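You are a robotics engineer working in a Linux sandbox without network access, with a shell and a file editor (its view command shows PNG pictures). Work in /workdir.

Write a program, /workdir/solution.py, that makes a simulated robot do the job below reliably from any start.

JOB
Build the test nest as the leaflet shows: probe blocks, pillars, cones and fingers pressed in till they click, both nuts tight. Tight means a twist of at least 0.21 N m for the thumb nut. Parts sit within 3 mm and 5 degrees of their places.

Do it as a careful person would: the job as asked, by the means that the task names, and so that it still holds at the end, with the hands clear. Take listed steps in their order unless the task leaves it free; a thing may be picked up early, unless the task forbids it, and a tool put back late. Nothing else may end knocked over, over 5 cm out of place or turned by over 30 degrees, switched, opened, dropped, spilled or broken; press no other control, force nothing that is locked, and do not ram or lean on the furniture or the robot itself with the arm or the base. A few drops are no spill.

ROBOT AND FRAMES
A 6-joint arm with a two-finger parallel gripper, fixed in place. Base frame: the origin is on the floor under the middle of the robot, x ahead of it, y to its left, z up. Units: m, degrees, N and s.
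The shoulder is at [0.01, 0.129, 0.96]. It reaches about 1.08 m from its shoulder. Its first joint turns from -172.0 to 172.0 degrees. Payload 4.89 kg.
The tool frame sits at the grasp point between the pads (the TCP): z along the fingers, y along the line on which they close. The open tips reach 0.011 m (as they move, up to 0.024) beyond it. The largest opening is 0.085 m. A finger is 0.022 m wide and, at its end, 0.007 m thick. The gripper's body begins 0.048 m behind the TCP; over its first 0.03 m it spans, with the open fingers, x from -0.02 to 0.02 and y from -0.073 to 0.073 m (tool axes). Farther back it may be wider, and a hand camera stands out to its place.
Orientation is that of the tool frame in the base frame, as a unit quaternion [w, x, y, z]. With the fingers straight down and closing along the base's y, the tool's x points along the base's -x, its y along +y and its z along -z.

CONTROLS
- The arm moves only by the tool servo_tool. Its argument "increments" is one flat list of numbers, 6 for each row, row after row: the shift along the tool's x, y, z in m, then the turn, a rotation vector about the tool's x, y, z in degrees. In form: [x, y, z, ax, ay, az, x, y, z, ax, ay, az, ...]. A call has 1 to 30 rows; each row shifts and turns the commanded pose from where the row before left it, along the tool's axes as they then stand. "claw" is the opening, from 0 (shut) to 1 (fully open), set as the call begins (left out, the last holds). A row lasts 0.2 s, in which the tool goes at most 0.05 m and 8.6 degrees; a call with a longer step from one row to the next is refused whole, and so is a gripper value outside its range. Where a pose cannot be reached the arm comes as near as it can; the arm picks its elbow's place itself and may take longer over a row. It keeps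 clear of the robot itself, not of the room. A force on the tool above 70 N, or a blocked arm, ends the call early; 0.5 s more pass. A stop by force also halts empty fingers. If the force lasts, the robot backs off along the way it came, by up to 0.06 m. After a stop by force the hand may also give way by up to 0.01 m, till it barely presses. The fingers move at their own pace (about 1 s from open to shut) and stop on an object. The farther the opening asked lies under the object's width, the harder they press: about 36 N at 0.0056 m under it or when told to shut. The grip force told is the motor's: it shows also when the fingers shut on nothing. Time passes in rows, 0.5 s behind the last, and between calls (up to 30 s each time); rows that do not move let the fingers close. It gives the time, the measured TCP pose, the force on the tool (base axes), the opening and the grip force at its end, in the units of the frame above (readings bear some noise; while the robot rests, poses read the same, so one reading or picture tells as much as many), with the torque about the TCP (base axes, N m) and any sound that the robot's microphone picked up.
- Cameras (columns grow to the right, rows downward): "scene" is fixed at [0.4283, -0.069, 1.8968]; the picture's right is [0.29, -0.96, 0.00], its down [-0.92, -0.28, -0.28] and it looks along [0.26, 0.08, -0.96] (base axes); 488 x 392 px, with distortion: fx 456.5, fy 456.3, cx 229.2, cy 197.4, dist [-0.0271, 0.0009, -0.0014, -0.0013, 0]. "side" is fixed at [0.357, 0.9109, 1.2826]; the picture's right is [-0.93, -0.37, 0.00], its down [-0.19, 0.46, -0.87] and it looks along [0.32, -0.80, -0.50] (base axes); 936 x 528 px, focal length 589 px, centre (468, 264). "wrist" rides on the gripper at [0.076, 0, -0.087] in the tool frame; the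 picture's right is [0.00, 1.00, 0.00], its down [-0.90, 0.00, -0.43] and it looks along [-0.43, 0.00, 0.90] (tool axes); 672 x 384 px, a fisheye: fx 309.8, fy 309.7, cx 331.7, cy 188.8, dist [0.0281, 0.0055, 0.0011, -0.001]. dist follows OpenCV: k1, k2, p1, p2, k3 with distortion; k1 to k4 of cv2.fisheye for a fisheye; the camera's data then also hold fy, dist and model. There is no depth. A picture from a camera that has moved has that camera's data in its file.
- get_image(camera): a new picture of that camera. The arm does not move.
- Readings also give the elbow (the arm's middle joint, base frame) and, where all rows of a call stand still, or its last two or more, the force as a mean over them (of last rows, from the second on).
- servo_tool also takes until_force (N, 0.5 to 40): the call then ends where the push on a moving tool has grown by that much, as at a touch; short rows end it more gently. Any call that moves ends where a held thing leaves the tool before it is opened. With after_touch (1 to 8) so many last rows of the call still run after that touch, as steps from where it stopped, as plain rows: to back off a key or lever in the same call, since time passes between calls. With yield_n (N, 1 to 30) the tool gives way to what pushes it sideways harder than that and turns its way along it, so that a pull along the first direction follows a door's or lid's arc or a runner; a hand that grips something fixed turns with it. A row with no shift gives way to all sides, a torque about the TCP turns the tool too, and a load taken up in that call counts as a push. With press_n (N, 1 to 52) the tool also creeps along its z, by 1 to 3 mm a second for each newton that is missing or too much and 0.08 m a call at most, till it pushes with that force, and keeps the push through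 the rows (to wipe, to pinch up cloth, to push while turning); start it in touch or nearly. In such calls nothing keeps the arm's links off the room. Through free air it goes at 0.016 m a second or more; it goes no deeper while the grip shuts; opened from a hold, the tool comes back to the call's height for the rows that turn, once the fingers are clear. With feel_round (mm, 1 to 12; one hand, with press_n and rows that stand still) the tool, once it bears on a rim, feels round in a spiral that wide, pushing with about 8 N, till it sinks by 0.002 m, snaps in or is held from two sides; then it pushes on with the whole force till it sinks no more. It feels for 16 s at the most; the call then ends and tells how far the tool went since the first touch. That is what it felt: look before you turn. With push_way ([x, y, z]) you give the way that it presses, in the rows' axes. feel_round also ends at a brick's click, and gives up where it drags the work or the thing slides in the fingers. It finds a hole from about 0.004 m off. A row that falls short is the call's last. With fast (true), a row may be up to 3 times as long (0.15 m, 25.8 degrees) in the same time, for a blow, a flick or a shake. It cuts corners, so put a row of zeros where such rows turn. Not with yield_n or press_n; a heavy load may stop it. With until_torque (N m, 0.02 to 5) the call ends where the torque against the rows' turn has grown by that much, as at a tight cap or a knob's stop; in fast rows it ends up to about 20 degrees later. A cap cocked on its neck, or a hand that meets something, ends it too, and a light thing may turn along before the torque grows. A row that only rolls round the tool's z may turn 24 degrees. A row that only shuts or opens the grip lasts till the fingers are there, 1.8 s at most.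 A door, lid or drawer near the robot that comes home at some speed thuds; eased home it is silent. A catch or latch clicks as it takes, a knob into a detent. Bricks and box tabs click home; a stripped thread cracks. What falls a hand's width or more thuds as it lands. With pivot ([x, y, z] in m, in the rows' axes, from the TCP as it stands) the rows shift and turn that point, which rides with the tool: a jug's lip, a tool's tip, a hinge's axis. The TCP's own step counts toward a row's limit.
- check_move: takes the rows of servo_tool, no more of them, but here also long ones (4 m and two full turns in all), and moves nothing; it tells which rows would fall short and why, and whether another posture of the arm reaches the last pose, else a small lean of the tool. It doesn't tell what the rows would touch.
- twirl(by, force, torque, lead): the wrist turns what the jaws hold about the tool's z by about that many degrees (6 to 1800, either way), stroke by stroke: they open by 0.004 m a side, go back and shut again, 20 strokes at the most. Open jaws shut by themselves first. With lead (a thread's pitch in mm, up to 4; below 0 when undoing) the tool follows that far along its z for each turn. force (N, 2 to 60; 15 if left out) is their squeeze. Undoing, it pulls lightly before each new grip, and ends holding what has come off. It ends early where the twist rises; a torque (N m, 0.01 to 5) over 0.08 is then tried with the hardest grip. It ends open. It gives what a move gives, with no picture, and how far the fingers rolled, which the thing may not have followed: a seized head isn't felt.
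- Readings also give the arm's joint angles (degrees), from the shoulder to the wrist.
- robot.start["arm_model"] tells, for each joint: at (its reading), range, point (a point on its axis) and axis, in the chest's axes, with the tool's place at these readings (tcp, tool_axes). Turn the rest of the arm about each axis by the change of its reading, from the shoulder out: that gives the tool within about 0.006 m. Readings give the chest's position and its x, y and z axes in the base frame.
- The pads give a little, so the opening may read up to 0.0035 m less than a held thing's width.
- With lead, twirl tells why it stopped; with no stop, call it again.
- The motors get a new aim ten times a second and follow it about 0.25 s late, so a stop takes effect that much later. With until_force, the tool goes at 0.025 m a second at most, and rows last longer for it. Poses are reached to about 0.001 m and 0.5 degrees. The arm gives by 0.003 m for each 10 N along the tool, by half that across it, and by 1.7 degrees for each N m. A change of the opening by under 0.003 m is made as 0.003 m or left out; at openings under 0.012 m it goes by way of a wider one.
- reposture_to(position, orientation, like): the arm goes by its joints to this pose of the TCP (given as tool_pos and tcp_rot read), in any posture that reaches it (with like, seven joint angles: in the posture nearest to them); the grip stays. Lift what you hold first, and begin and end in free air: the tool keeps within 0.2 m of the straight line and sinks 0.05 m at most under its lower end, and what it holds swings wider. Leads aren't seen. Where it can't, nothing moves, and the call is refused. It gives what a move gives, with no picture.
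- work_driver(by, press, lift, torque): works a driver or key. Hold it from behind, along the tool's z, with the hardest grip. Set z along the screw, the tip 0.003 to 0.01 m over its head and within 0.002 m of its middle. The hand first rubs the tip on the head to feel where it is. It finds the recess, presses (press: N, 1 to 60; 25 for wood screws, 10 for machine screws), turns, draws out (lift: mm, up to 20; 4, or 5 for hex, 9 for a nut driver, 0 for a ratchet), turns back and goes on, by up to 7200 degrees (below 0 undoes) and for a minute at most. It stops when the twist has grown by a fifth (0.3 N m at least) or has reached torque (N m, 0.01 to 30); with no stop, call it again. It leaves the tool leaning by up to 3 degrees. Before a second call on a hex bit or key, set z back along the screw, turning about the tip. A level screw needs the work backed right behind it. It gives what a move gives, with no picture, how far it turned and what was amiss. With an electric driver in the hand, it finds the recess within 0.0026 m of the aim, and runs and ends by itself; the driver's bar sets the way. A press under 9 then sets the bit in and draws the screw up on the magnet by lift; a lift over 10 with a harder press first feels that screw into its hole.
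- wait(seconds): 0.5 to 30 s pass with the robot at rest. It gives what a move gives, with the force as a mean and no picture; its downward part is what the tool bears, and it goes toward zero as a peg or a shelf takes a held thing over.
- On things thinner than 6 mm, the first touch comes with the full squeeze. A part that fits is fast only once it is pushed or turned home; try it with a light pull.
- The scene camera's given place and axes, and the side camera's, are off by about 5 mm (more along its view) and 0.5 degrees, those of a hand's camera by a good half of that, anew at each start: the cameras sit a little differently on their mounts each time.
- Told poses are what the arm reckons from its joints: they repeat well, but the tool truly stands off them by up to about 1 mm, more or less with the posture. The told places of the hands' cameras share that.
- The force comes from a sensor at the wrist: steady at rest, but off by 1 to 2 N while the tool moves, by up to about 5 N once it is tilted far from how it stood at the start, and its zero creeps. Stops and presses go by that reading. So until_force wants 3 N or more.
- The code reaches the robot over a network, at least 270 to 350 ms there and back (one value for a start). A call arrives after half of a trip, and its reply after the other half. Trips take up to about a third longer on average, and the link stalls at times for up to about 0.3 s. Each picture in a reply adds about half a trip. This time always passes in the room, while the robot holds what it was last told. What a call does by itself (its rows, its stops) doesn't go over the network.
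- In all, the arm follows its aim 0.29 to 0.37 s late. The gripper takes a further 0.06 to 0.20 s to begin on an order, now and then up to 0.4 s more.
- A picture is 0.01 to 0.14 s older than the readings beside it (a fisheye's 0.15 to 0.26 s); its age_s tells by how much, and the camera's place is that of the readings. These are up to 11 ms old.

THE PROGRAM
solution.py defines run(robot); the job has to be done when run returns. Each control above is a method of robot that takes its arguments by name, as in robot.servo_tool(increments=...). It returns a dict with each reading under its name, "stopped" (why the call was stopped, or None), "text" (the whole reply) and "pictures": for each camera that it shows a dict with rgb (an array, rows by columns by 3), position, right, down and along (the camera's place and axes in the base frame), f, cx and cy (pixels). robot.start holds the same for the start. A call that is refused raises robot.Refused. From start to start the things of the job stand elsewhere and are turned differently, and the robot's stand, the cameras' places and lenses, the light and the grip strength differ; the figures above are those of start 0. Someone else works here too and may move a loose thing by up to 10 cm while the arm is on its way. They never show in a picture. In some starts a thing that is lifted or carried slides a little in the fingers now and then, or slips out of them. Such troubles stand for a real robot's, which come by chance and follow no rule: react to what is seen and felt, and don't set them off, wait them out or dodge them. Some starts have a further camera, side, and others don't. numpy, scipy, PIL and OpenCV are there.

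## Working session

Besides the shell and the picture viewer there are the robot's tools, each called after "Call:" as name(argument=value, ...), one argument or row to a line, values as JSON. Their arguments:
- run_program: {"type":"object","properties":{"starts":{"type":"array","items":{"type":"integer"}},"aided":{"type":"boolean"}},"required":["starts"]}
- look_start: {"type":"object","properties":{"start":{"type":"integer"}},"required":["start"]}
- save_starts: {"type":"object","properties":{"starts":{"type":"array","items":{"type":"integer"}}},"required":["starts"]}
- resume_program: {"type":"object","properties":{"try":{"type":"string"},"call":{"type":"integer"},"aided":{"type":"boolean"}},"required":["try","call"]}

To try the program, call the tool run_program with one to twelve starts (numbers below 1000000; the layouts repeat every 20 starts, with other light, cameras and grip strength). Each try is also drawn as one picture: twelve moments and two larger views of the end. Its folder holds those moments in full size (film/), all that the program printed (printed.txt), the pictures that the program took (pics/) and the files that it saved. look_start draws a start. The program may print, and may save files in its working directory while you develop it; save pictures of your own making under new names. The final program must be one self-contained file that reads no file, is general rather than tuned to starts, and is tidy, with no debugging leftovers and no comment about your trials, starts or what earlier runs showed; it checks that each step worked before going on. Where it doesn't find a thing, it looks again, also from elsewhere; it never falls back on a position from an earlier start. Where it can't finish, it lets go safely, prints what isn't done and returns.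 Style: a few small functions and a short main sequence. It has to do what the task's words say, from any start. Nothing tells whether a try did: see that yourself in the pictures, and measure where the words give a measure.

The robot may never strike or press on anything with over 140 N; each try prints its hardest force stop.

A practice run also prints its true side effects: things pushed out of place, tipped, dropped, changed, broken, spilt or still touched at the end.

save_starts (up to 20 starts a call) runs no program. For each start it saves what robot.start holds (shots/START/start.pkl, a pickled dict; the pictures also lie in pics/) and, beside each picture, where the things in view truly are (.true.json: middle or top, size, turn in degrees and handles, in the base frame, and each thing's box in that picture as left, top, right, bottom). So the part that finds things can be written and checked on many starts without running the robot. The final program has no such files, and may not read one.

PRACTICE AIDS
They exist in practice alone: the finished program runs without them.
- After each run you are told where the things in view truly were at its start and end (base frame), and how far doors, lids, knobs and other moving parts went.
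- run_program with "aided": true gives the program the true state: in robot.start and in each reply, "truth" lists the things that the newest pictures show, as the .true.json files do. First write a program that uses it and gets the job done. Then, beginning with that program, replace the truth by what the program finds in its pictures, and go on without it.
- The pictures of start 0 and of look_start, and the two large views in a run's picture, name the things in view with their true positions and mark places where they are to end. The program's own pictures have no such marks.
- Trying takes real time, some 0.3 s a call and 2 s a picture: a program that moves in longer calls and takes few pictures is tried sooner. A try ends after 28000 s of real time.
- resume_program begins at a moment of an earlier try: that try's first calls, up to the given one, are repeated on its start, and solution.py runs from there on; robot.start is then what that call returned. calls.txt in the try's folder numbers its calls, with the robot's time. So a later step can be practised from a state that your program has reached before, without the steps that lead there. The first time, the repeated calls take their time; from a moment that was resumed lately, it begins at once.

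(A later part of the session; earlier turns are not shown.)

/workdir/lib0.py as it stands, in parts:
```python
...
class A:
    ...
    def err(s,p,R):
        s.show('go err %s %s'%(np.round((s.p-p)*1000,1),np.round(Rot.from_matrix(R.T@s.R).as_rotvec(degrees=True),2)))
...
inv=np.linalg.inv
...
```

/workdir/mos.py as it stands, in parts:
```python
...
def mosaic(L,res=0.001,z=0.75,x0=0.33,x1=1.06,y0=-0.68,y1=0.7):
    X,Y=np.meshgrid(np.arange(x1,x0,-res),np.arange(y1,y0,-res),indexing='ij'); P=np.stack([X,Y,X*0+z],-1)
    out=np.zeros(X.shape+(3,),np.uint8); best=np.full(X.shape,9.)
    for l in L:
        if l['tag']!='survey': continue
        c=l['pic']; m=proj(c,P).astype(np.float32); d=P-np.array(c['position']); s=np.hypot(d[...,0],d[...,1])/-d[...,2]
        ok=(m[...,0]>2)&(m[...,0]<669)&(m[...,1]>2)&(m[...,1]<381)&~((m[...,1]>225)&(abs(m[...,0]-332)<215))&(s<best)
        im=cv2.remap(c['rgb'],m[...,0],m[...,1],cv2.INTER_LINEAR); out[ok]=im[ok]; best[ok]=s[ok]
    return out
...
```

View /workdir/v/a.jpg

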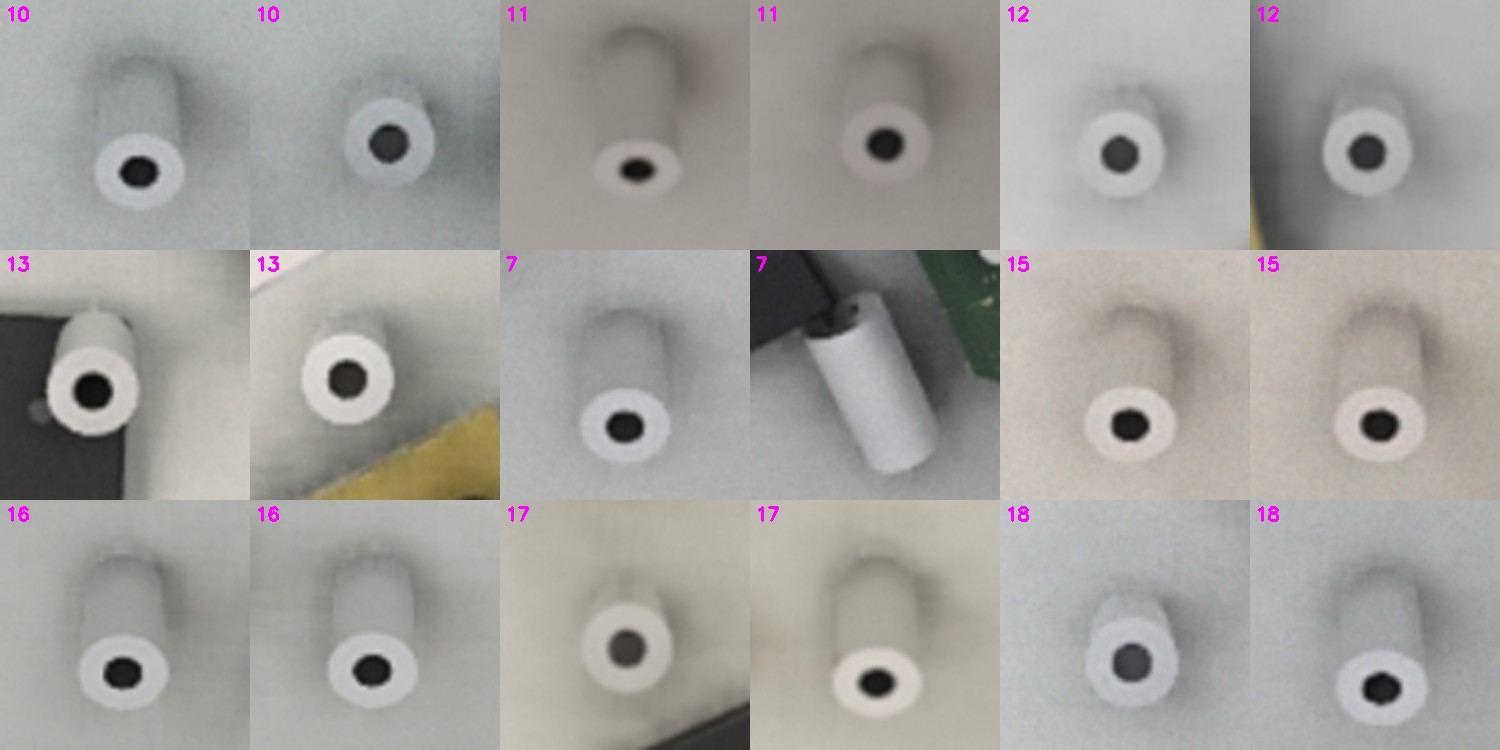

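```bash
mkdir -p /workdir/src && cd /workdir && cat > src/a_geometry.py <<'E'
"""Build the test nest: find each part with the hand camera, fit it, and check that it sits.

Lengths are in mm, angles in degrees, poses are 4 x 4 matrices in the robot's base frame.
"""
from dataclasses import dataclass, field
from itertools import product

import cv2
import numpy as np
from numpy.linalg import inv, norm
from scipy import ndimage
from scipy.spatial.transform import Rotation

X, Y, Z = np.eye(3)
TABLE = 740.0


# ------------------------------------------------------------------ geometry

def pose(rotation=np.eye(3), place=(0, 0, 0)):
    T = np.eye(4)
    T[:3, :3], T[:3, 3] = rotation, place
    return T


def shift(x=0, y=0, z=0):
    return pose(place=(x, y, z))


def turn(axis, angle):
    return twist(np.r_[0, 0, 0, axis * angle])


def twist(v):
    """The pose of a shift v[:3] and a rotation vector v[3:]."""
    return pose(cv2.Rodrigues(np.radians(np.asarray(v[3:], float)))[0], v[:3])


def between(A, B):
    """The shift and rotation vector that lead from A to B, along A's axes."""
    D = inv(A) @ B
    return np.r_[D[:3, 3], Rotation.from_matrix(D[:3, :3]).as_rotvec(degrees=True)]


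def placed(T, points):
    return np.asarray(points, float) @ T[:3, :3].T + T[:3, 3]


def unit(v):
    return v / (norm(v, axis=-1, keepdims=True) + 1e-12)


def angle(a, b):
    return np.degrees(np.arccos(np.clip(unit(a) @ unit(b), -1, 1)))


def aligned(T, own_axis, direction, about=(0, 0, 0)):
    """T turned the shortest way, about a point of its own, so that own_axis points in a direction."""
    now = T[:3, :3] @ own_axis
    R = turn(unit(np.cross(now, direction)), angle(now, direction))[:3, :3] @ T[:3, :3]
    return pose(R, placed(T, about) - R @ about)


def disc(r, z, x=0, y=0):
    a = np.linspace(0, 2 * np.pi, 20, endpoint=False)
    return np.c_[x + r * np.cos(a), y + r * np.sin(a), np.full(20, z)]


def rod(r, z0, z1, x=0, y=0):
    return np.r_[disc(r, z0, x, y), disc(r, z1, x, y)]


def tile(length, width, z, x=0, y=0):
    return np.array([(1, 1, 0), (-1, 1, 0), (-1, -1, 0), (1, -1, 0)]) * (length / 2, width / 2, 0) + (x, y, z)


def box(length, width, z0, z1, x=0, y=0):
    return np.r_[tile(length, width, z0, x, y), tile(length, width, z1, x, y)]
E
cat > src/c_vision.py <<'E'


# ------------------------------------------------------------------ pictures

SHADES = {  # weights of red, green and blue that make a colour stand out
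    'red': (1, -1, 0), 'blue': (-1, 0, 1), 'gold': (.5, .5, -1), 'orange': (1, 0, -1),
    'olive': (0, 2, -2), 'green': (-1.5, 3, -1.5), 'white': (.3, .5, 1.2), 'dark': (-.33, -.33, -.33)}


@dataclass
class Lens:
    """What is learnt about the hand camera: the error of its mount and its colour cast."""
    mount: np.ndarray = field(default_factory=lambda: np.eye(4))
    tint: np.ndarray = field(default_factory=lambda: np.ones(3))


class View:
    """A picture of the hand camera, with the fingers masked out."""

    def __init__(self, picture, lens, opening):
        self.rgb, self.lens, self.shades = picture['rgb'], lens, {}
        axes = np.array([picture['right'], picture['down'], picture['along']]).T
        self.told = pose(Rotation.from_matrix(axes).as_matrix(), 1000 * np.array(picture['position']))
        self.focal = np.array([picture['f'], picture['fy']])
        self.middle = np.array([picture['cx'], picture['cy']])
        self.bend = np.r_[picture['dist'][::-1], 1]
        self.free = np.zeros(self.rgb.shape[:2], np.uint8)
        self.free[4:-4, 4:-4] = 1
        for solid in finger_solids(opening):
            corners = self.pixels(placed(self.told @ inv(CAMERA), solid))
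            cv2.fillConvexPoly(self.free, cv2.convexHull(corners.round().astype(np.int32)), 0)
        self.free = cv2.erode(self.free, np.ones((5, 5)))

    @property
    def pose(self):
        return self.told @ self.lens.mount

    def pixels(self, points):
        q = placed(inv(self.pose), points)
        r = np.hypot(q[..., 0], q[..., 1]) + 1e-9
        a = np.arctan2(r, q[..., 2])
        return q[..., :2] * (a * np.polyval(self.bend, a * a) / r)[..., None] * self.focal + self.middle

    def shows(self, uv):
        return sample(self.free, uv) > 0

    def shade(self, name):
        """How strongly each pixel has a colour, or for 'light' how bright its surroundings are."""
        if name not in self.shades:
            rgb = self.rgb / np.float32(self.lens.tint)
            if name == 'light':
                self.shades[name] = cv2.GaussianBlur(rgb.max(axis=2), (0, 0), 2.5) + 15
            else:
                self.shades[name] = cv2.GaussianBlur(rgb @ np.float32(SHADES[name]), (0, 0), 0.7)
        return self.shades[name]


def sample(image, uv):
    """The image's values at an array of places, 0 outside it."""
    flat = np.float32(uv).reshape(-1, 2)
    grid = np.resize(flat, (len(flat) // 512 + 1, 512, 2))
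    values = cv2.remap(image, grid, None, cv2.INTER_LINEAR)
    return values.reshape(-1, *image.shape[2:])[:len(flat)].reshape(*uv.shape[:-1], *image.shape[2:])


# ------------------------------------------------------------------ fitting outlines

def rim(corners):
    """The silhouette of a convex shape given in camera axes: its corners in order, or None if unseen."""
    if corners[:, 2].min() < 10:
        return None
    if is_flat(corners):
        facing = unit(np.cross(corners[1] - corners[0], corners[2] - corners[1])) @ unit(corners.mean(axis=0))
        if facing > -0.2:
            return None
    return corners[cv2.convexHull(np.float32(corners[:, :2] / corners[:, 2:]), returnPoints=False).ravel()]


def is_flat(corners):
    return abs((corners - corners[0]) @ unit(np.cross(corners[1] - corners[0], corners[2] - corners[1]))).max() < 1e-3


def covered(loop, points):
    a, p = loop[:, :2] / loop[:, 2:], points[:, :2] / points[:, 2:]
    side, to = unit(np.roll(a, -1, axis=0) - a), p[:, None] - a
    return (side[:, 0] * to[..., 1] - side[:, 1] * to[..., 0] > -0.003).all(axis=1)


def outline(marks, T, view, ground=None):
    """Points along the visible outlines of a thing at pose T: {shade: (points, pixels, outward normals)}."""
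    to_camera = inv(view.pose) @ T
    loops = [(shade, rim(placed(to_camera, corners)), is_flat(corners)) for shade, corners in marks]
    loops = [entry for entry in loops if entry[1] is not None]
    found = {}
    for shade, loop, _ in loops:
        closed = np.r_[loop, loop[:1]]
        run = np.r_[0, np.cumsum(norm(np.diff(closed[:, :2] / closed[:, 2:], axis=0), axis=1))]
        count = int(np.clip(run[-1] * view.focal[0] / 2, 12, 70))
        at = (np.arange(count) + 0.5) * run[-1] / count
        edge = np.searchsorted(run, at) - 1
        along = closed[edge + 1] - closed[edge]
        points = closed[edge] + along * ((at - run[edge]) / (run[edge + 1] - run[edge]))[:, None]
        keep = np.ones(count, bool)
        for other_shade, other, flat in loops:
            if other is not loop and other_shade == shade and not flat:
                keep &= ~covered(other, points)
        found.setdefault(shade, []).append(np.stack([points, points + 0.1 * unit(along)])[:, keep])
    for shade, pairs in found.items():
        points, ahead = placed(view.pose, np.concatenate(pairs, axis=1))
        uv = view.pixels(points)
        normal = unit(view.pixels(ahead) - uv)[:, ::-1] * (1, -1)
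        keep = view.shows(uv)
        if ground is not None:
            keep &= ground.in_sight(points, view.pose[:3, 3])
        found[shade] = points[keep], uv[keep], normal[keep]
    return {shade: entry for shade, entry in found.items() if len(entry[0])}


def edge_strength(view, shade, uv, normal):
    """From 0 to 1, how clearly the shade falls off along the normals at these pixels."""
    image, across = view.shade(shade), normal[..., ::-1] * (1, -1)
    fall = sample(image, uv - normal) - sample(image, uv + normal)
    skew = abs(sample(image, uv - across) - sample(image, uv + across))
    contrast = np.maximum(fall - skew, 0) / (sample(view.shade('light'), uv) + 1)
    return contrast ** 2 / (contrast ** 2 + 0.07 ** 2)


def edge_offsets(view, shade, uv, normal, reach):
    """How far along each normal the picture has its edge, and how clear that edge is."""
    steps = np.arange(-reach - 1, reach + 1.1, 0.5)
    profile = sample(view.shade(shade), uv[:, None] + steps[:, None] * normal[:, None])
    fall, steps = profile[:, :-2] - profile[:, 2:], steps[1:-1]
    peak = (fall[:, 1:-1] >= fall[:, :-2]) & (fall[:, 1:-1] > fall[:, 2:])
    best = 1 + np.argmax(peak * fall[:, 1:-1] / (1 + (steps[1:-1] / reach) ** 2), axis=1)
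    rows = np.arange(len(uv))
    left, top, right = (fall[rows, best + k] for k in (-1, 0, 1))
    offset = steps[best] + np.clip(0.25 * (right - left) / (2 * top - left - right + 1e-6), -0.25, 0.25)
    return offset, peak[rows, best - 1] * edge_strength(view, shade, uv + offset[:, None] * normal, normal)


def leverage(frame, points, pull):
    """How pixels respond when the points shift and turn along the axes of a frame."""
    R = frame[:3, :3]
    return np.c_[pull @ R, np.radians(np.cross(points - frame[:3, 3], pull) @ R)]


def fit(marks, T, views, slack, reach=4, ground=None, frame=None, mount_slack=None):
    """Refine a pose so that the marks' outlines lie on the pictures' edges.

    slack tells how far it may shift and turn along the axes of frame (the room's, if none is given).
    With mount_slack the camera's mount is refined along with it.
    """
    frame = pose(place=T[:3, 3]) if frame is None else frame
    prior = np.r_[slack, np.zeros(6) if mount_slack is None else mount_slack]
    stiffness, state = np.diag(1 / (prior ** 2 + 1e-10)), np.zeros(12)
    start, lens = inv(frame) @ T, views[0].lens
    mount = lens.mount
    for span in np.maximum(reach * np.array([1, 1, 0.7, 0.5, 0.3, 0.2]), 1.5):
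        rows = []
        for view in views:
            for shade, (points, uv, normal) in outline(marks, T, view, ground).items():
                pull = np.stack([((view.pixels(points + 0.1 * d) - uv) * normal).sum(axis=1) for d in (X, Y, Z)], 1) * 10
                rows.append(np.c_[leverage(frame @ twist(state[:6]), points, pull), -leverage(view.pose, points, pull),
                                  np.transpose(edge_offsets(view, shade, uv, normal, span))])
        if not rows:
            break
        rows = np.concatenate(rows)
        J, offset, clarity, step = rows[:, :12], rows[:, 12], rows[:, 13], np.zeros(12)
        for scale in (span, span / 2, span / 3, span / 3):
            weighted = J.T * (2 * clarity / (1 + ((offset - J @ step) / scale) ** 2) ** 2)
            step = np.linalg.solve(weighted @ J + stiffness, weighted @ offset - stiffness @ state)
        state += step
        T = frame @ twist(state[:6]) @ start
        if mount_slack is not None:
            lens.mount = mount @ twist(state[6:])
    return T


def agreement(marks, T, views, ground=None):
    """From 0 to 1, how much of the marks' outlines the pictures bear out."""
    strengths = [edge_strength(view, shade, uv, normal) for view in views
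                 for shade, (_, uv, normal) in outline(marks, T, view, ground).items()]
    return sum(s.sum() for s in strengths) / (sum(map(len, strengths)) + 5)
E
cat > src/b_hand.py <<'E'


# ------------------------------------------------------------------ the hand's shape

CAMERA = pose(np.array([[0, 1, 0], [-0.903, 0, -0.4297], [-0.4297, 0, 0.903]]).T, (76, 0, -87))


def tip(opening):
    """How far the finger tips reach beyond the TCP."""
    return np.sqrt(57.15 ** 2 - (opening / 2 - 6) ** 2) - 33.35


def finger_solids(opening):
    """Convex pieces of both fingers, in the tool frame."""
    inner, end = opening / 2, tip(opening)
    outer = 64 + 12 * opening / 85
    finger = [box(22, 6.5, end - 6, end, 0, inner + 3.25),
              box(22, 12, end - 38, end - 6, 0, inner + 6),
              np.r_[tile(36, 24, end - 41, 0, inner + 12), tile(36, outer - 12, -62, 0, outer / 2 + 6)]]
    return finger + [solid * (1, -1, 1) for solid in finger]
E
cat > dev.py <<'E'
import pickle,json,glob,sys,time
exec(''.join(open(f).read() for f in sorted(glob.glob('/workdir/src/[a-y]_*.py'))))
np.set_printoptions(precision=2,suppress=True,linewidth=220)
TRUTH=json.load(open('/workdir/data/truth.json'))
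def load(n,lens=None):
    L=pickle.load(open(f'/workdir/data/{n}.pkl','rb')); lens=lens or Lens()
    V=[]
    for l in L:
        v=View(l['pic'],lens,l['o']['opening']*1000); v.tag=l.get('tag',''); V.append(v)
    return V
def truth(n,name): return [t for t in TRUTH[str(n)] if name in t['name']]
def draw(view,items,centre=None,half=60,size=360,text=''):
    if centre is None: im=view.rgb.copy(); s=1; o=np.zeros(2)
    else:
        c=view.pixels(np.array(centre)).round().astype(int); o=c-half; s=size/(2*half)
        c=np.clip(c,-50,720)
        im=np.pad(view.rgb,((500,500),(500,500),(0,0)))[c[1]-half+500:c[1]+half+500,c[0]-half+500:c[0]+half+500]
        im=cv2.resize(im,(size,size),interpolation=cv2.INTER_CUBIC)
    for marks,T in items:
        for sh,(P,uv,n) in outline(marks,T,view).items():
            e=edge_strength(view,sh,uv,n)
            for p,k in zip((uv-o+.5)*s-.5,e): cv2.circle(im,tuple((p*16).astype(int)),16,(0,255,0) if k>.5 else (255,0,255),-1,cv2.LINE_AA,4)
    cv2.putText(im,text,(4,16),0,.5,(255,255,0),2);cv2.putText(im,text,(4,16),0,.5,(0,0,0),1)
    return im
def sheet(ims,cols,out='/workdir/v/a.jpg'):
    ims=list(ims)
    while len(ims)%cols: ims.append(ims[0]*0)
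    cv2.imwrite(out,np.vstack([np.hstack(ims[i:i+cols]) for i in range(0,len(ims),cols)])[:,:,::-1],[1,90])
E
cat > t1.py <<'E'
exec(open('dev.py').read())
PIL=[(78,58),(-78,58),(-78,-58),(78,-58)]; BH=[(-40,28),(-40,8),(26,22),(42,22),(-16,-28),(16,-28)]
holes=[('dark',disc(2.85,21,*p)) for p in PIL]+[('dark',disc(2.35,21,*p)) for p in BH]
body=[('dark',box(230,160,0,21))]
ims=[];M={}
for n in range(20):
    V=load(n); C=[v for v in V if v.tag=='calib']; t=truth(n,'base')[0]
    T=shift(t['centre'][0]*1000+2,t['centre'][1]*1000-2,740)@turn(Z,t['yaw']+1)
    t0=time.time()
    T=fit(body,T,C,(10,10,0,0,0,5),10,mount_slack=(3,3,0,.1,.1,.1))
    a=agreement(holes,T,C)
    T=fit(holes,T,C,(3,3,0,0,0,1),4,mount_slack=(3,3,3,.4,.4,.4))
    T=fit(holes,T,C,(3,3,3,0,0,1),2,mount_slack=(3,3,3,.4,.4,.4))
    print(n,np.round(a,2),np.round(agreement(holes,T,C),2),np.round(agreement(body,T,C),2),T[:3,3]-[t['centre'][0]*1000,t['centre'][1]*1000,740],np.round(between(turn(Z,t['yaw']),T)[5],2),between(np.eye(4),V[0].lens.mount),round(time.time()-t0,2))
    M[n]=V[0].lens.mount
    if n in(10,):
        for v in C:
            im=draw(v,[(holes+body,T)]); im[v.free==0]=im[v.free==0]*.7+(60,0,0); ims.append(im)
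sheet(ims,2); pickle.dump(M,open('data/mounts.pkl','wb'))
E
python t1.py
```

```text
0 0.96 0.97 0.59 [-0.55 -1.7   0.04] 0.53 [-1.77 -0.2   0.7  -0.48  0.26  0.07] 0.19
1 0.97 0.97 0.75 [-0.65 -0.91 -0.21] -0.03 [2.27 1.71 0.58 0.08 0.23 0.07] 0.18
2 0.5 0.95 0.63 [ 1.11 -0.19 -0.01] -0.01 [ 0.14  1.14  3.51  0.14  0.02 -0.02] 0.15
3 0.97 0.97 0.55 [-0.75 -0.53 -0.16] -0.5 [-0.64 -0.79 -0.28  0.09 -0.1  -0.02] 0.18
4 0.97 0.97 0.49 [ 0.73  0.54 -0.15] -0.01 [ 1.61  0.61 -0.61  0.01  0.23  0.04] 0.17
5 0.41 0.97 0.76 [ 0.82 -0.71  0.3 ] -0.28 [-0.05  2.33 -3.88  0.04  0.3   0.06] 0.18
6 0.12 0.97 0.71 [-0.99 -0.02  0.21] -0.57 [-4.37 -1.1   6.09 -0.08  0.28  0.09] 0.18
7 0.94 0.97 0.67 [ 0.29 -1.15  0.01] 0.09 [-0.53 -1.48  1.82 -0.17  0.19  0.05] 0.19
8 0.96 0.96 0.59 [ 0.71 -1.32  0.08] 0.22 [ 0.48 -4.79 -0.84 -0.15  0.13  0.05] 0.18
9 0.23 0.97 0.69 [0.76 1.85 0.03] -0.53 [ 1.95 -0.59  4.92  0.14  0.09  0.08] 0.18
10 0.96 0.97 0.72 [0.96 0.22 0.1 ] 0.19 [-2.12  1.46  1.47 -0.   -0.07  0.03] 0.18
11 0.95 0.95 0.55 [-0.8  -0.34 -0.  ] -0.1 [-2.36  4.08  0.03  0.   -0.13 -0.05] 0.18
12 0.21 0.96 0.73 [-0.75 -0.82 -0.05] 0.78 [ 0.56 -3.61 -4.3  -0.21  0.04  0.03] 0.19
13 0.57 0.97 0.73 [-1.78 -1.58  0.39] -0.3 [3.61 2.09 2.83 0.1  0.44 0.19] 0.18
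14 0.97 0.97 0.69 [-0.    1.48  0.01] -0.16 [ 0.26  0.13 -1.59  0.04  0.08 -0.01] 0.18
15 0.53 0.97 0.7 [0.56 1.09 0.  ] -0.11 [ 2.55 -0.5   3.85  0.09 -0.33 -0.17] 0.18
16 0.97 0.97 0.73 [-0.24  1.21  0.11] 0.36 [ 2.37 -0.43  0.59 -0.13  0.08 -0.02] 0.18
17 0.96 0.96 0.59 [ 0.86  0.64 -0.  ] -0.37 [ 1.   -0.58 -0.71 -0.06  0.12  0.06] 0.19
18 0.25 0.97 0.75 [-0.57 -1.21 -0.01] 0.14 [-1.53 -2.58  4.6   0.16 -0.15 -0.09] 0.19
19 0.96 0.97 0.68 [-0.94 -0.16 -0.07] 0.08 [-0.76  1.21  0.74 -0.04 -0.06 -0.03] 0.18
```

View /workdir/v/a.jpg

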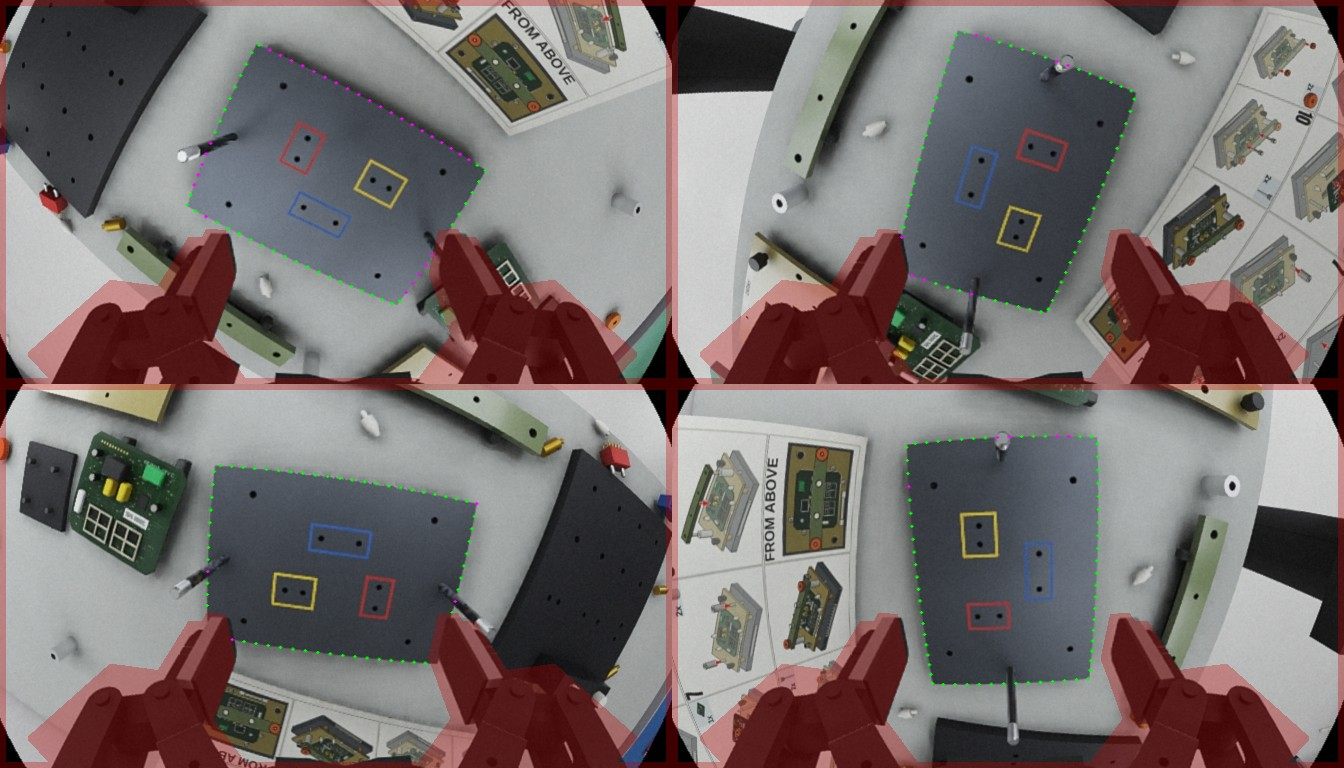

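```bash
cd /workdir && cat >> src/c_vision.py <<'E'


def slide(marks, T, views, reach, step):
    """The level shift of a pose, within reach, that the pictures bear out best: (agreement, pose)."""
    steps = np.arange(-reach, reach + 0.1, step)
    shifts = np.array([(x, y, 0) for x, y in product(steps, steps)])
    total, count = np.zeros(len(shifts)), 5
    for view in views:
        moves = view.pixels(T[:3, 3] + shifts) - view.pixels(T[:3, 3])
        for shade, (_, uv, normal) in outline(marks, T, view).items():
            total += edge_strength(view, shade, uv[::2] + moves[:, None], normal[::2]).sum(axis=1)
            count += len(uv[::2])
    return total.max() / count, shift(*shifts[total.argmax()]) @ T
E
cat >> dev.py <<'E'
MOUNTS=pickle.load(open('/workdir/data/mounts.pkl','rb'))
def loadc(n): return load(n,Lens(MOUNTS[n]))
def closeups(V,name): return [(v,1000*np.array(eval(v.tag[v.tag.index('['):]))) for v in V if name in v.tag and '[' in v.tag]
def patch(view,T,w,h,res):
    u=(np.arange(int(w/res))+.5)*res-w/2; v=h/2-(np.arange(int(h/res))+.5)*res
    P=placed(T,np.stack(np.broadcast_arrays(u[None],v[:,None],0),-1))
    return cv2.remap(view.rgb,np.float32(view.pixels(P)),None,cv2.INTER_CUBIC)
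def grid(im,res,step=5):
    im=np.ascontiguousarray(im); h,w=im.shape[:2]
    for i in range(-60,61):
        for j in range(-60,61):
            x,y=int(w/2+i*step/res),int(h/2-j*step/res)
            if 0<=x<w and 0<=y<h: cv2.circle(im,(x,y),2 if i==0 or j==0 else 1,(255,0,255),-1)
    return im
E
cat > t2.py <<'E'
exec(open('dev.py').read())
K={'pillar':([('gold',rod(7,0,25)),('gold',rod(2.6,-9,0))],7,8),
   'cone':([('white',np.r_[rod(6,0,8),disc(2,19)]),('white',rod(2.4,-7,0))],6,6)}
acc={k:[] for k in K}; err={k:[] for k in K}
for n in range(20):
    V=loadc(n)
    for k,(marks,r,mid) in K.items():
        for v,c in closeups(V,k):
            s,T=max((slide(marks,shift(c[0],c[1],740+r)@turn(Z,y)@turn(Y,90)@shift(0,0,-mid),[v],3,1) for y in range(0,360,15)),key=lambda a:a[0])
            T=fit(marks,T,[v],(3,3,0,0,0,10),3); a=agreement(marks,T,[v])
            err[k].append([n,a,*(placed(T,(0,0,mid))-c)[:2]])
            d=unit(v.pose[:3,3]-T[:3,3]); ax=T[:3,2]
            if abs(d@ax)<0.2 and a>.7:
                ex=unit(np.cross(ax,d)); F=pose(np.array([ex,ax,np.cross(ex,ax)]).T,T[:3,3])@shift(0,10,0)
                acc[k].append(patch(v,F,30,50,.07))
for k in K: e=np.array(err[k]); print(k,len(acc[k]),np.sort(e[:,1])[:8],np.median(e[:,1]),e[:,2:].std(0),abs(e[:,2:]).max())
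sheet([grid(np.mean(acc[k],0).astype(np.uint8),.07) for k in K],2)
E
python t2.py
```

```text
pillar 29 [0.52 0.56 0.57 0.58 0.58 0.59 0.61 0.63] 0.7011213898658752 [1.1 1.2] 2.678096985645965
cone 36 [0.37 0.57 0.7  0.71 0.74 0.75 0.75 0.76] 0.8133621513843536 [0.91 1.26] 4.697596293771625
```

View /workdir/v/a.jpg

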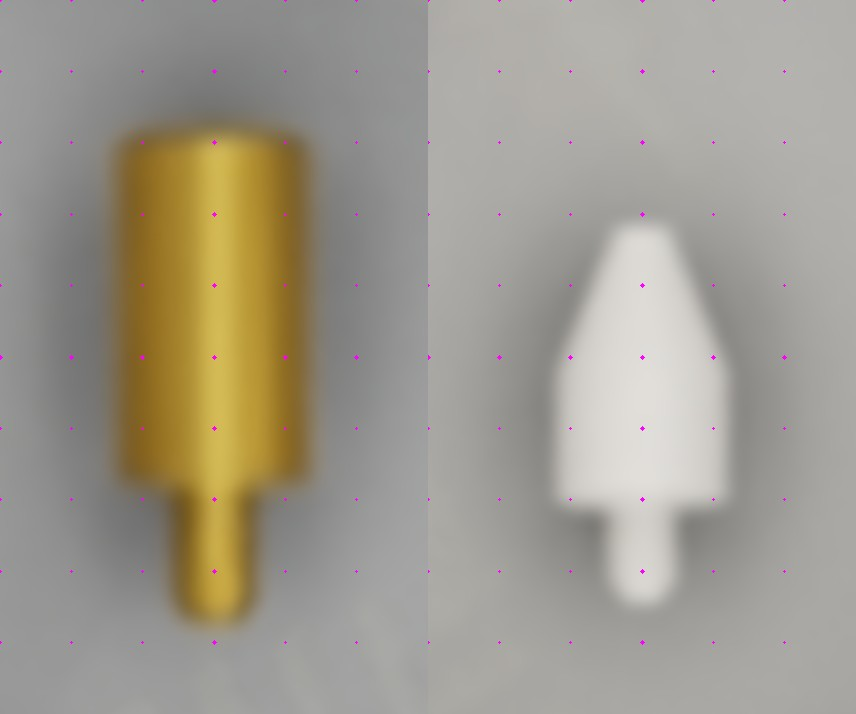

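```bash
cd /workdir && cat > t2.py <<'E'
exec(open('dev.py').read())
K={'red':('red',32,20),'blue':('blue',46,18),'yellow':('gold',32,24)}
acc={k:[] for k in K}; top={k:[] for k in K}; err={k:[] for k in K}; ims=[]
for n in range(20):
    V=loadc(n)
    for k,(sh,L,W) in K.items():
        marks=[(sh,box(L,W,0,22))]
        for v,c in closeups(V,k):
            if truth(n,k)[0]['tilt']!=90: continue
            s,T=max((slide(marks,shift(c[0],c[1],740+W/2)@turn(Z,y)@turn(X,90)@shift(0,0,-11),[v],4,1) for y in range(0,180,10)),key=lambda a:a[0])
            T=fit(marks,T,[v],(3,3,0,0,0,10),3); a=agreement(marks,T,[v])
            g=[sample(v.shade('gold'),v.pixels(placed(T,[(x,0,z) for x in np.linspace(-L/2+4,L/2-4,15)]))).mean() for z in (27,-5)]
            if g[1]>g[0]: T=T@shift(0,0,22)@turn(Y,180)
            err[k].append([n,a,*(placed(T,(0,0,11))-c)[:2],max(g),min(g)])
            F=T@shift(0,0,10)@turn(X,-90)@turn(X,0)
            F=pose(np.array([-T[:3,0],T[:3,2],T[:3,1]]).T,placed(T,(0,0,10)))
            if abs(unit(v.pose[:3,3]-T[:3,3])@T[:3,2])<0.3: acc[k].append(patch(v,F,56,50,.12)); top[k].append(patch(v,F@shift(0,0,W/2),56,50,.12))
for k in K: e=np.array(err[k]); print(k,len(acc[k]),np.sort(e[:,1])[:8],np.median(e[:,1]),e[:,2:4].std(0),abs(e[:,2:4]).max(),e[:,4].min(),e[:,5].max())
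sheet([grid(np.mean(A[k],0).astype(np.uint8),.12) for A in (acc,top) for k in K],3)
E
python t2.py
```

```text
red 9 [0.54 0.54 0.57 0.58 0.59 0.6  0.65 0.66] 0.6463043093681335 [1.09 1.33] 2.11045419455796 20.759233474731445 41.926815032958984
blue 15 [0.5  0.57 0.59 0.62 0.63 0.65 0.66 0.71] 0.7111139595508575 [1.08 1.64] 3.1674445990516347 25.2093505859375 10.552942276000977
yellow 10 [0.48 0.5  0.53 0.54 0.58 0.59 0.62 0.62] 0.6170211732387543 [1.54 1.64] 3.366443269568208 44.95861053466797 43.600730895996094
```

View /workdir/v/a.jpg

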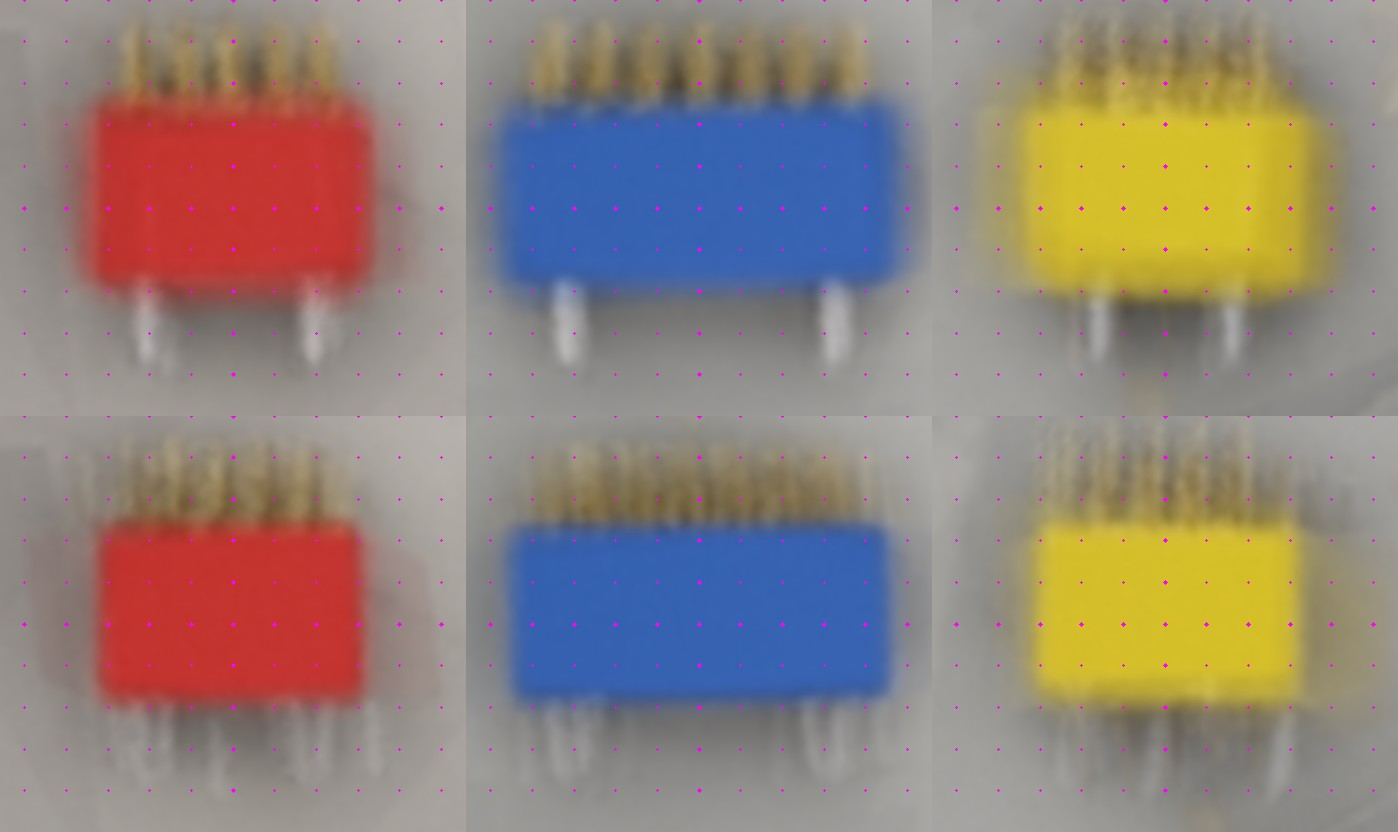

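```bash
cd /workdir && cat > t3.py <<'E'
exec(open('dev.py').read())
# holder: rough pose from dark template, then average the ortho patches
def mosaic(views,z,res):
    xs,ys=np.arange(300,1100,res),np.arange(-700,750,res)
    P=np.stack(np.broadcast_arrays(xs[:,None],ys[None],z),-1).astype(float)
    out=np.ones(P.shape,np.float32); best=np.full(P.shape[:2],1.2)
    for v in views:
        d=v.pose[:3,3]-P; s=np.hypot(d[...,0],d[...,1])/d[...,2]; k=s<best
        uv=v.pixels(P[k]); ok=v.shows(uv); k[k]=ok
        out[k]=sample(v.rgb,uv[ok])/np.percentile(v.rgb[40:230,100:570],70,axis=(0,1)); best[k]=s[k]
    return out,P
def match(im,L,W,res,yaws,rimw=12):
    n=int(np.hypot(L,W)/2/res+rimw/res+1); g=np.arange(-n,n+1)*res; best=(-9,)
    for y in yaws:
        c,s=np.cos(np.radians(y)),np.sin(np.radians(y)); d=np.maximum(abs(g[:,None]*c+g*s)-L/2,abs(-g[:,None]*s+g*c)-W/2)
        k=(d<0)/(d<0).sum()-((d>0)&(d<rimw))/((d>0)&(d<rimw)).sum()
        r=cv2.filter2D(im,-1,np.float32(k)); i=np.unravel_index(r.argmax(),r.shape)
        if r[i]>best[0]: best=(r[i],i,y)
    return best
H={};acc=[];acc2=[]
for n in range(20):
    V=loadc(n); S=[v for v in V if v.tag=='survey']; t0=time.time()
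    m,P=mosaic(S,755,4); f=np.clip((0.75-m.max(2))/.3,0,1)
    s,i,y=match(f,220,260,4,range(0,180,4)); T=shift(*P[i][:2],740)@turn(Z,y)
    marks=[('dark',box(220,260,0,15))]
    T=fit(marks,T,S,(10,10,0,0,0,5),8); H[n]=T
    print(n,round(s,2),T[:3,3],between(np.eye(4),T)[5].round(1),agreement(marks,T,S).round(2),round(time.time()-t0,1))
    if T[0,1]<0: T=T@turn(Z,180)
    H[n]=T
    near=sorted(S,key=lambda v:norm(v.pose[:2,3]-T[:2,3]))[:3]
    for v in near:
        acc.append(patch(v,T@shift(0,0,15),260,300,.4).astype(float))
pickle.dump(H,open('data/holder.pkl','wb'))
a=np.median(acc,0); sheet([grid(np.clip(a*2.2,0,255).astype(np.uint8),.4,10)],1)
E
python t3.py
```

```text
0 0.55 [737.43 354.91 740.  ] 168.7 0.15 0.4
1 0.63 [579.45 393.45 740.  ] 176.6 0.19 0.3
2 0.59 [687.04 248.02 740.  ] -0.1 0.25 0.4
3 0.55 [704.91 359.1  740.  ] 90.1 0.77 0.3
4 0.64 [585.85 217.85 740.  ] -0.2 0.24 0.3
5 0.64 [743.96  42.64 740.  ] 3.7 0.22 0.3
6 0.59 [583.89 379.67 740.  ] -0.1 0.45 0.3
7 0.65 [585.69 251.63 740.  ] 0.1 0.3 0.3
8 0.65 [564.06 408.52 740.  ] 90.1 0.6 0.3
9 0.57 [705.5  261.76 740.  ] 90.0 0.85 0.3
10 0.62 [564.86 410.42 740.  ] 89.9 0.56 0.3
11 0.63 [773.98 229.9  740.  ] 0.0 0.36 0.4
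12 0.56 [620.2  380.16 740.  ] 0.3 0.2 0.3
13 0.63 [633.8  226.91 740.  ] -0.5 0.4 0.4
14 0.55 [705.03 361.98 740.  ] 90.1 0.81 0.3
15 0.62 [586.37 373.01 740.  ] 0.0 0.24 0.3
16 0.64 [585.39 431.39 740.  ] -0.1 0.48 0.3
17 0.62 [783.68 324.96 740.  ] 7.2 0.23 0.4
18 0.62 [535.37 378.56 740.  ] 0.1 0.41 0.4
19 0.63 [563.3 210.1 740. ] 89.9 0.56 0.3
```

View /workdir/v/a.jpg

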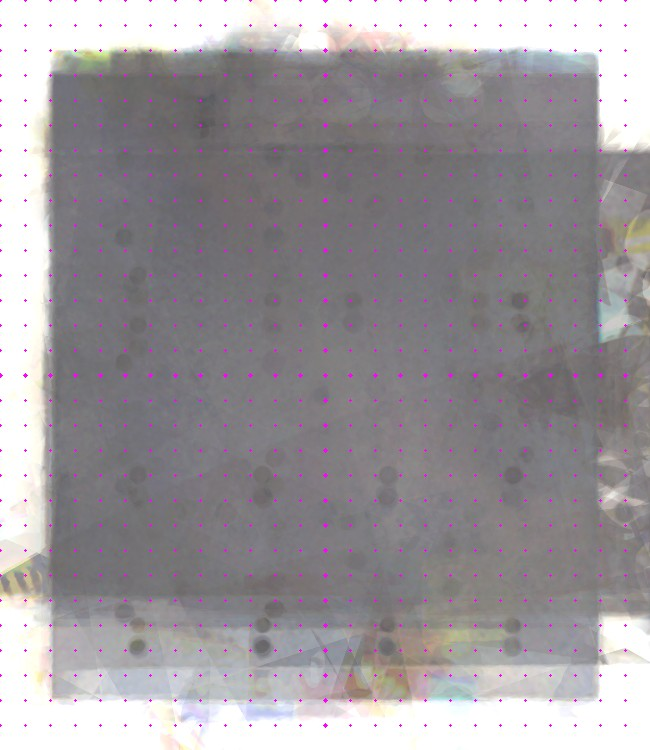

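```bash
cd /workdir && cat > t4.py <<'E'
exec(open('dev.py').read())
H=pickle.load(open('data/holder.pkl','rb')); ims=[]
for n in (0,1,3,4,5,6,8,12,17,18,9,2):
    V=loadc(n); S=[v for v in V if v.tag=='survey']; T=H[n]
    v=min(S[:6],key=lambda v:norm(v.pose[:2,3]-T[:2,3]))
    im=patch(v,shift(*T[:2,3],755)@turn(Z,-90),350,350,1); im=(255*(im/255.)**.6).astype(np.uint8)
    cv2.putText(im,str(n),(4,16),0,.5,(255,0,0),2); ims.append(grid(im,1,50))
sheet(ims,4)
E
python t4.py
```

```text
(no output)
```

View /workdir/v/a.jpg

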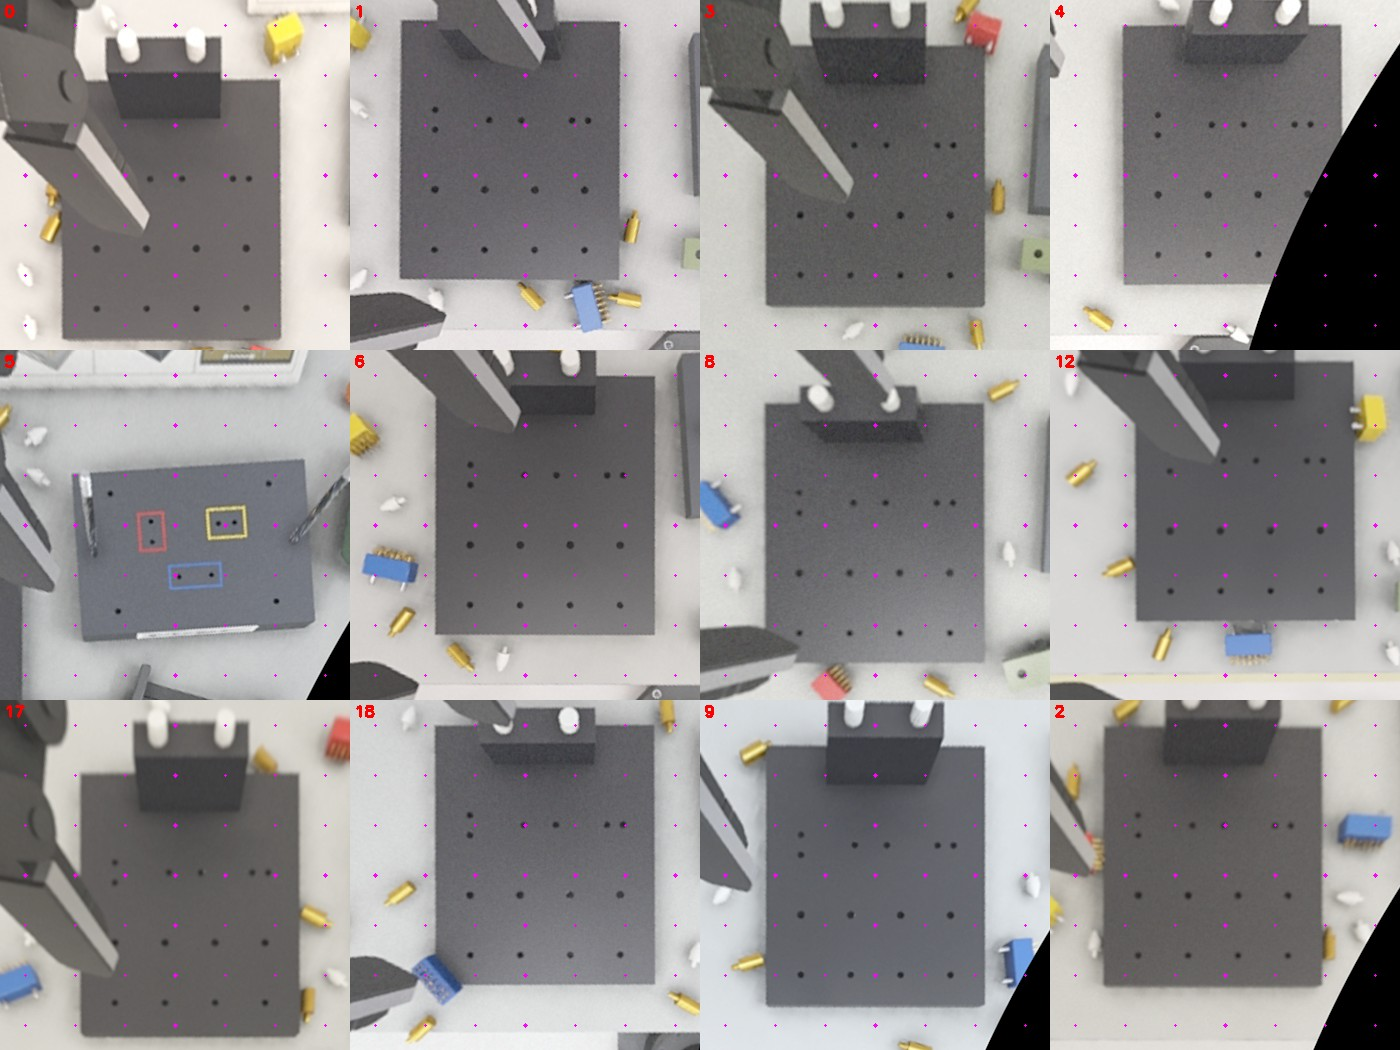

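```bash
cd /workdir && cat > t4.py <<'E'
exec(open('dev.py').read())
ims=[]
V=loadc(10); S=[v for v in V if v.tag=='survey']
ims=[draw(v,[]) for v in (S[3],S[8],S[9],V[13])]
sheet(ims,2)
for v in (S[3],S[8],S[9],V[13]): print(v.pose[:3,3])
E
python t4.py
```

```text
[ 521.17   98.98 1092.53]
[ 777.39  219.27 1093.23]
[ 777.29   -0.83 1093.03]
[ 602.67  165.18 1019.38]
```

View /workdir/v/a.jpg

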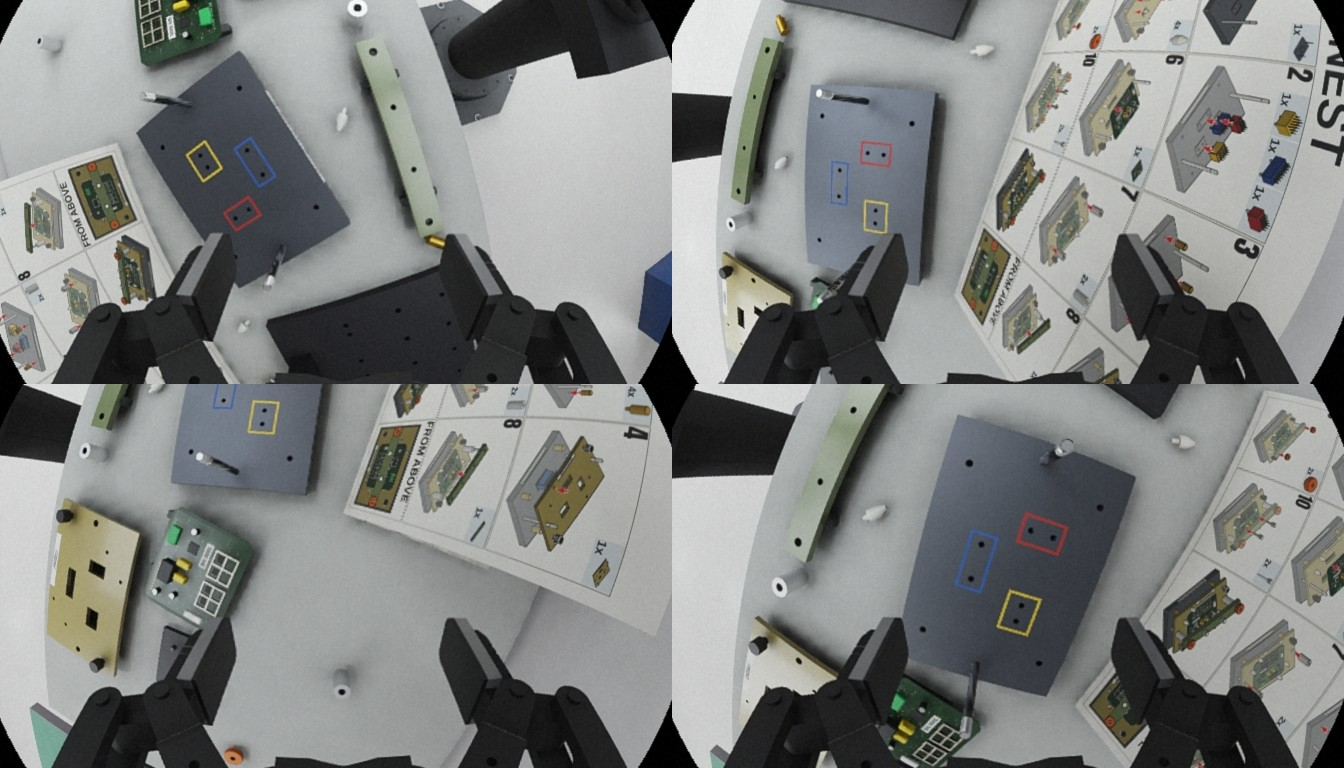

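View /workdir/start0/pics/000_side.png

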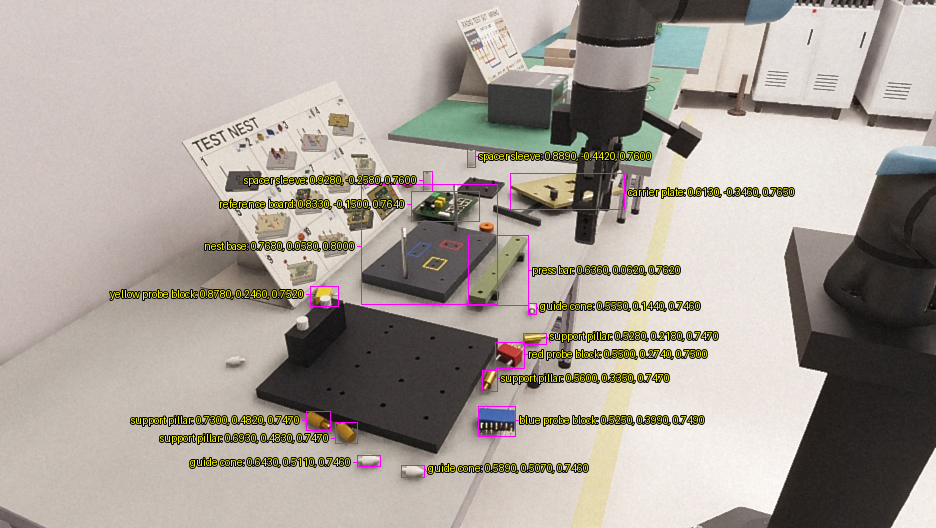

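```bash
cd /workdir && cat > t4.py <<'E'
exec(open('dev.py').read())
from scipy.optimize import least_squares
V=loadc(10); S=[v for v in V if v.tag=='survey']
def tri(obs): 
    r=least_squares(lambda p:np.concatenate([v.pixels(p)-uv for v,uv in obs]),(800,0,760)); return r.x,abs(r.fun).max()
print(tri([(S[3],(118,143)),(S[8],(283,292)),(S[9],(345,129)),(V[13],(405,322))]))
for a,b in [((68,170),(421,42)),((115,152),(385,131)),((140,218),(353,118)),((97,240),(375,48))]: pass
for a,b in [((68,170),(385,131)),((115,152),(353,118)),((140,218),(375,48)),((97,240),(421,42))]: print(tri([(S[3],a),(S[9],b)]))
ims=[]
T=shift(785,207,741)@turn(Z,-90)@turn(X,50)
for v in (S[3],S[2],S[4]):
    ims.append(grid(patch(v,T@shift(0,150,0),480,380,1),1,50))
for v in (S[7],S[8],S[9]):
    ims.append(grid(patch(v,T@shift(0,150,0),480,380,1),1,50))
sheet(ims,3)
E
python t4.py
```

```text
(array([788.42,   7.  , 743.02]), np.float64(2.3255264378333322))
(array([822.73,  18.22, 810.54]), np.float64(2.217115930365651))
(array([792.71,  19.47, 749.05]), np.float64(2.2352267012000766))
(array([790.14, 107.12, 749.62]), np.float64(2.282291637440977))
(array([826.37, 111.18, 805.63]), np.float64(0.23044598501729752))
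```

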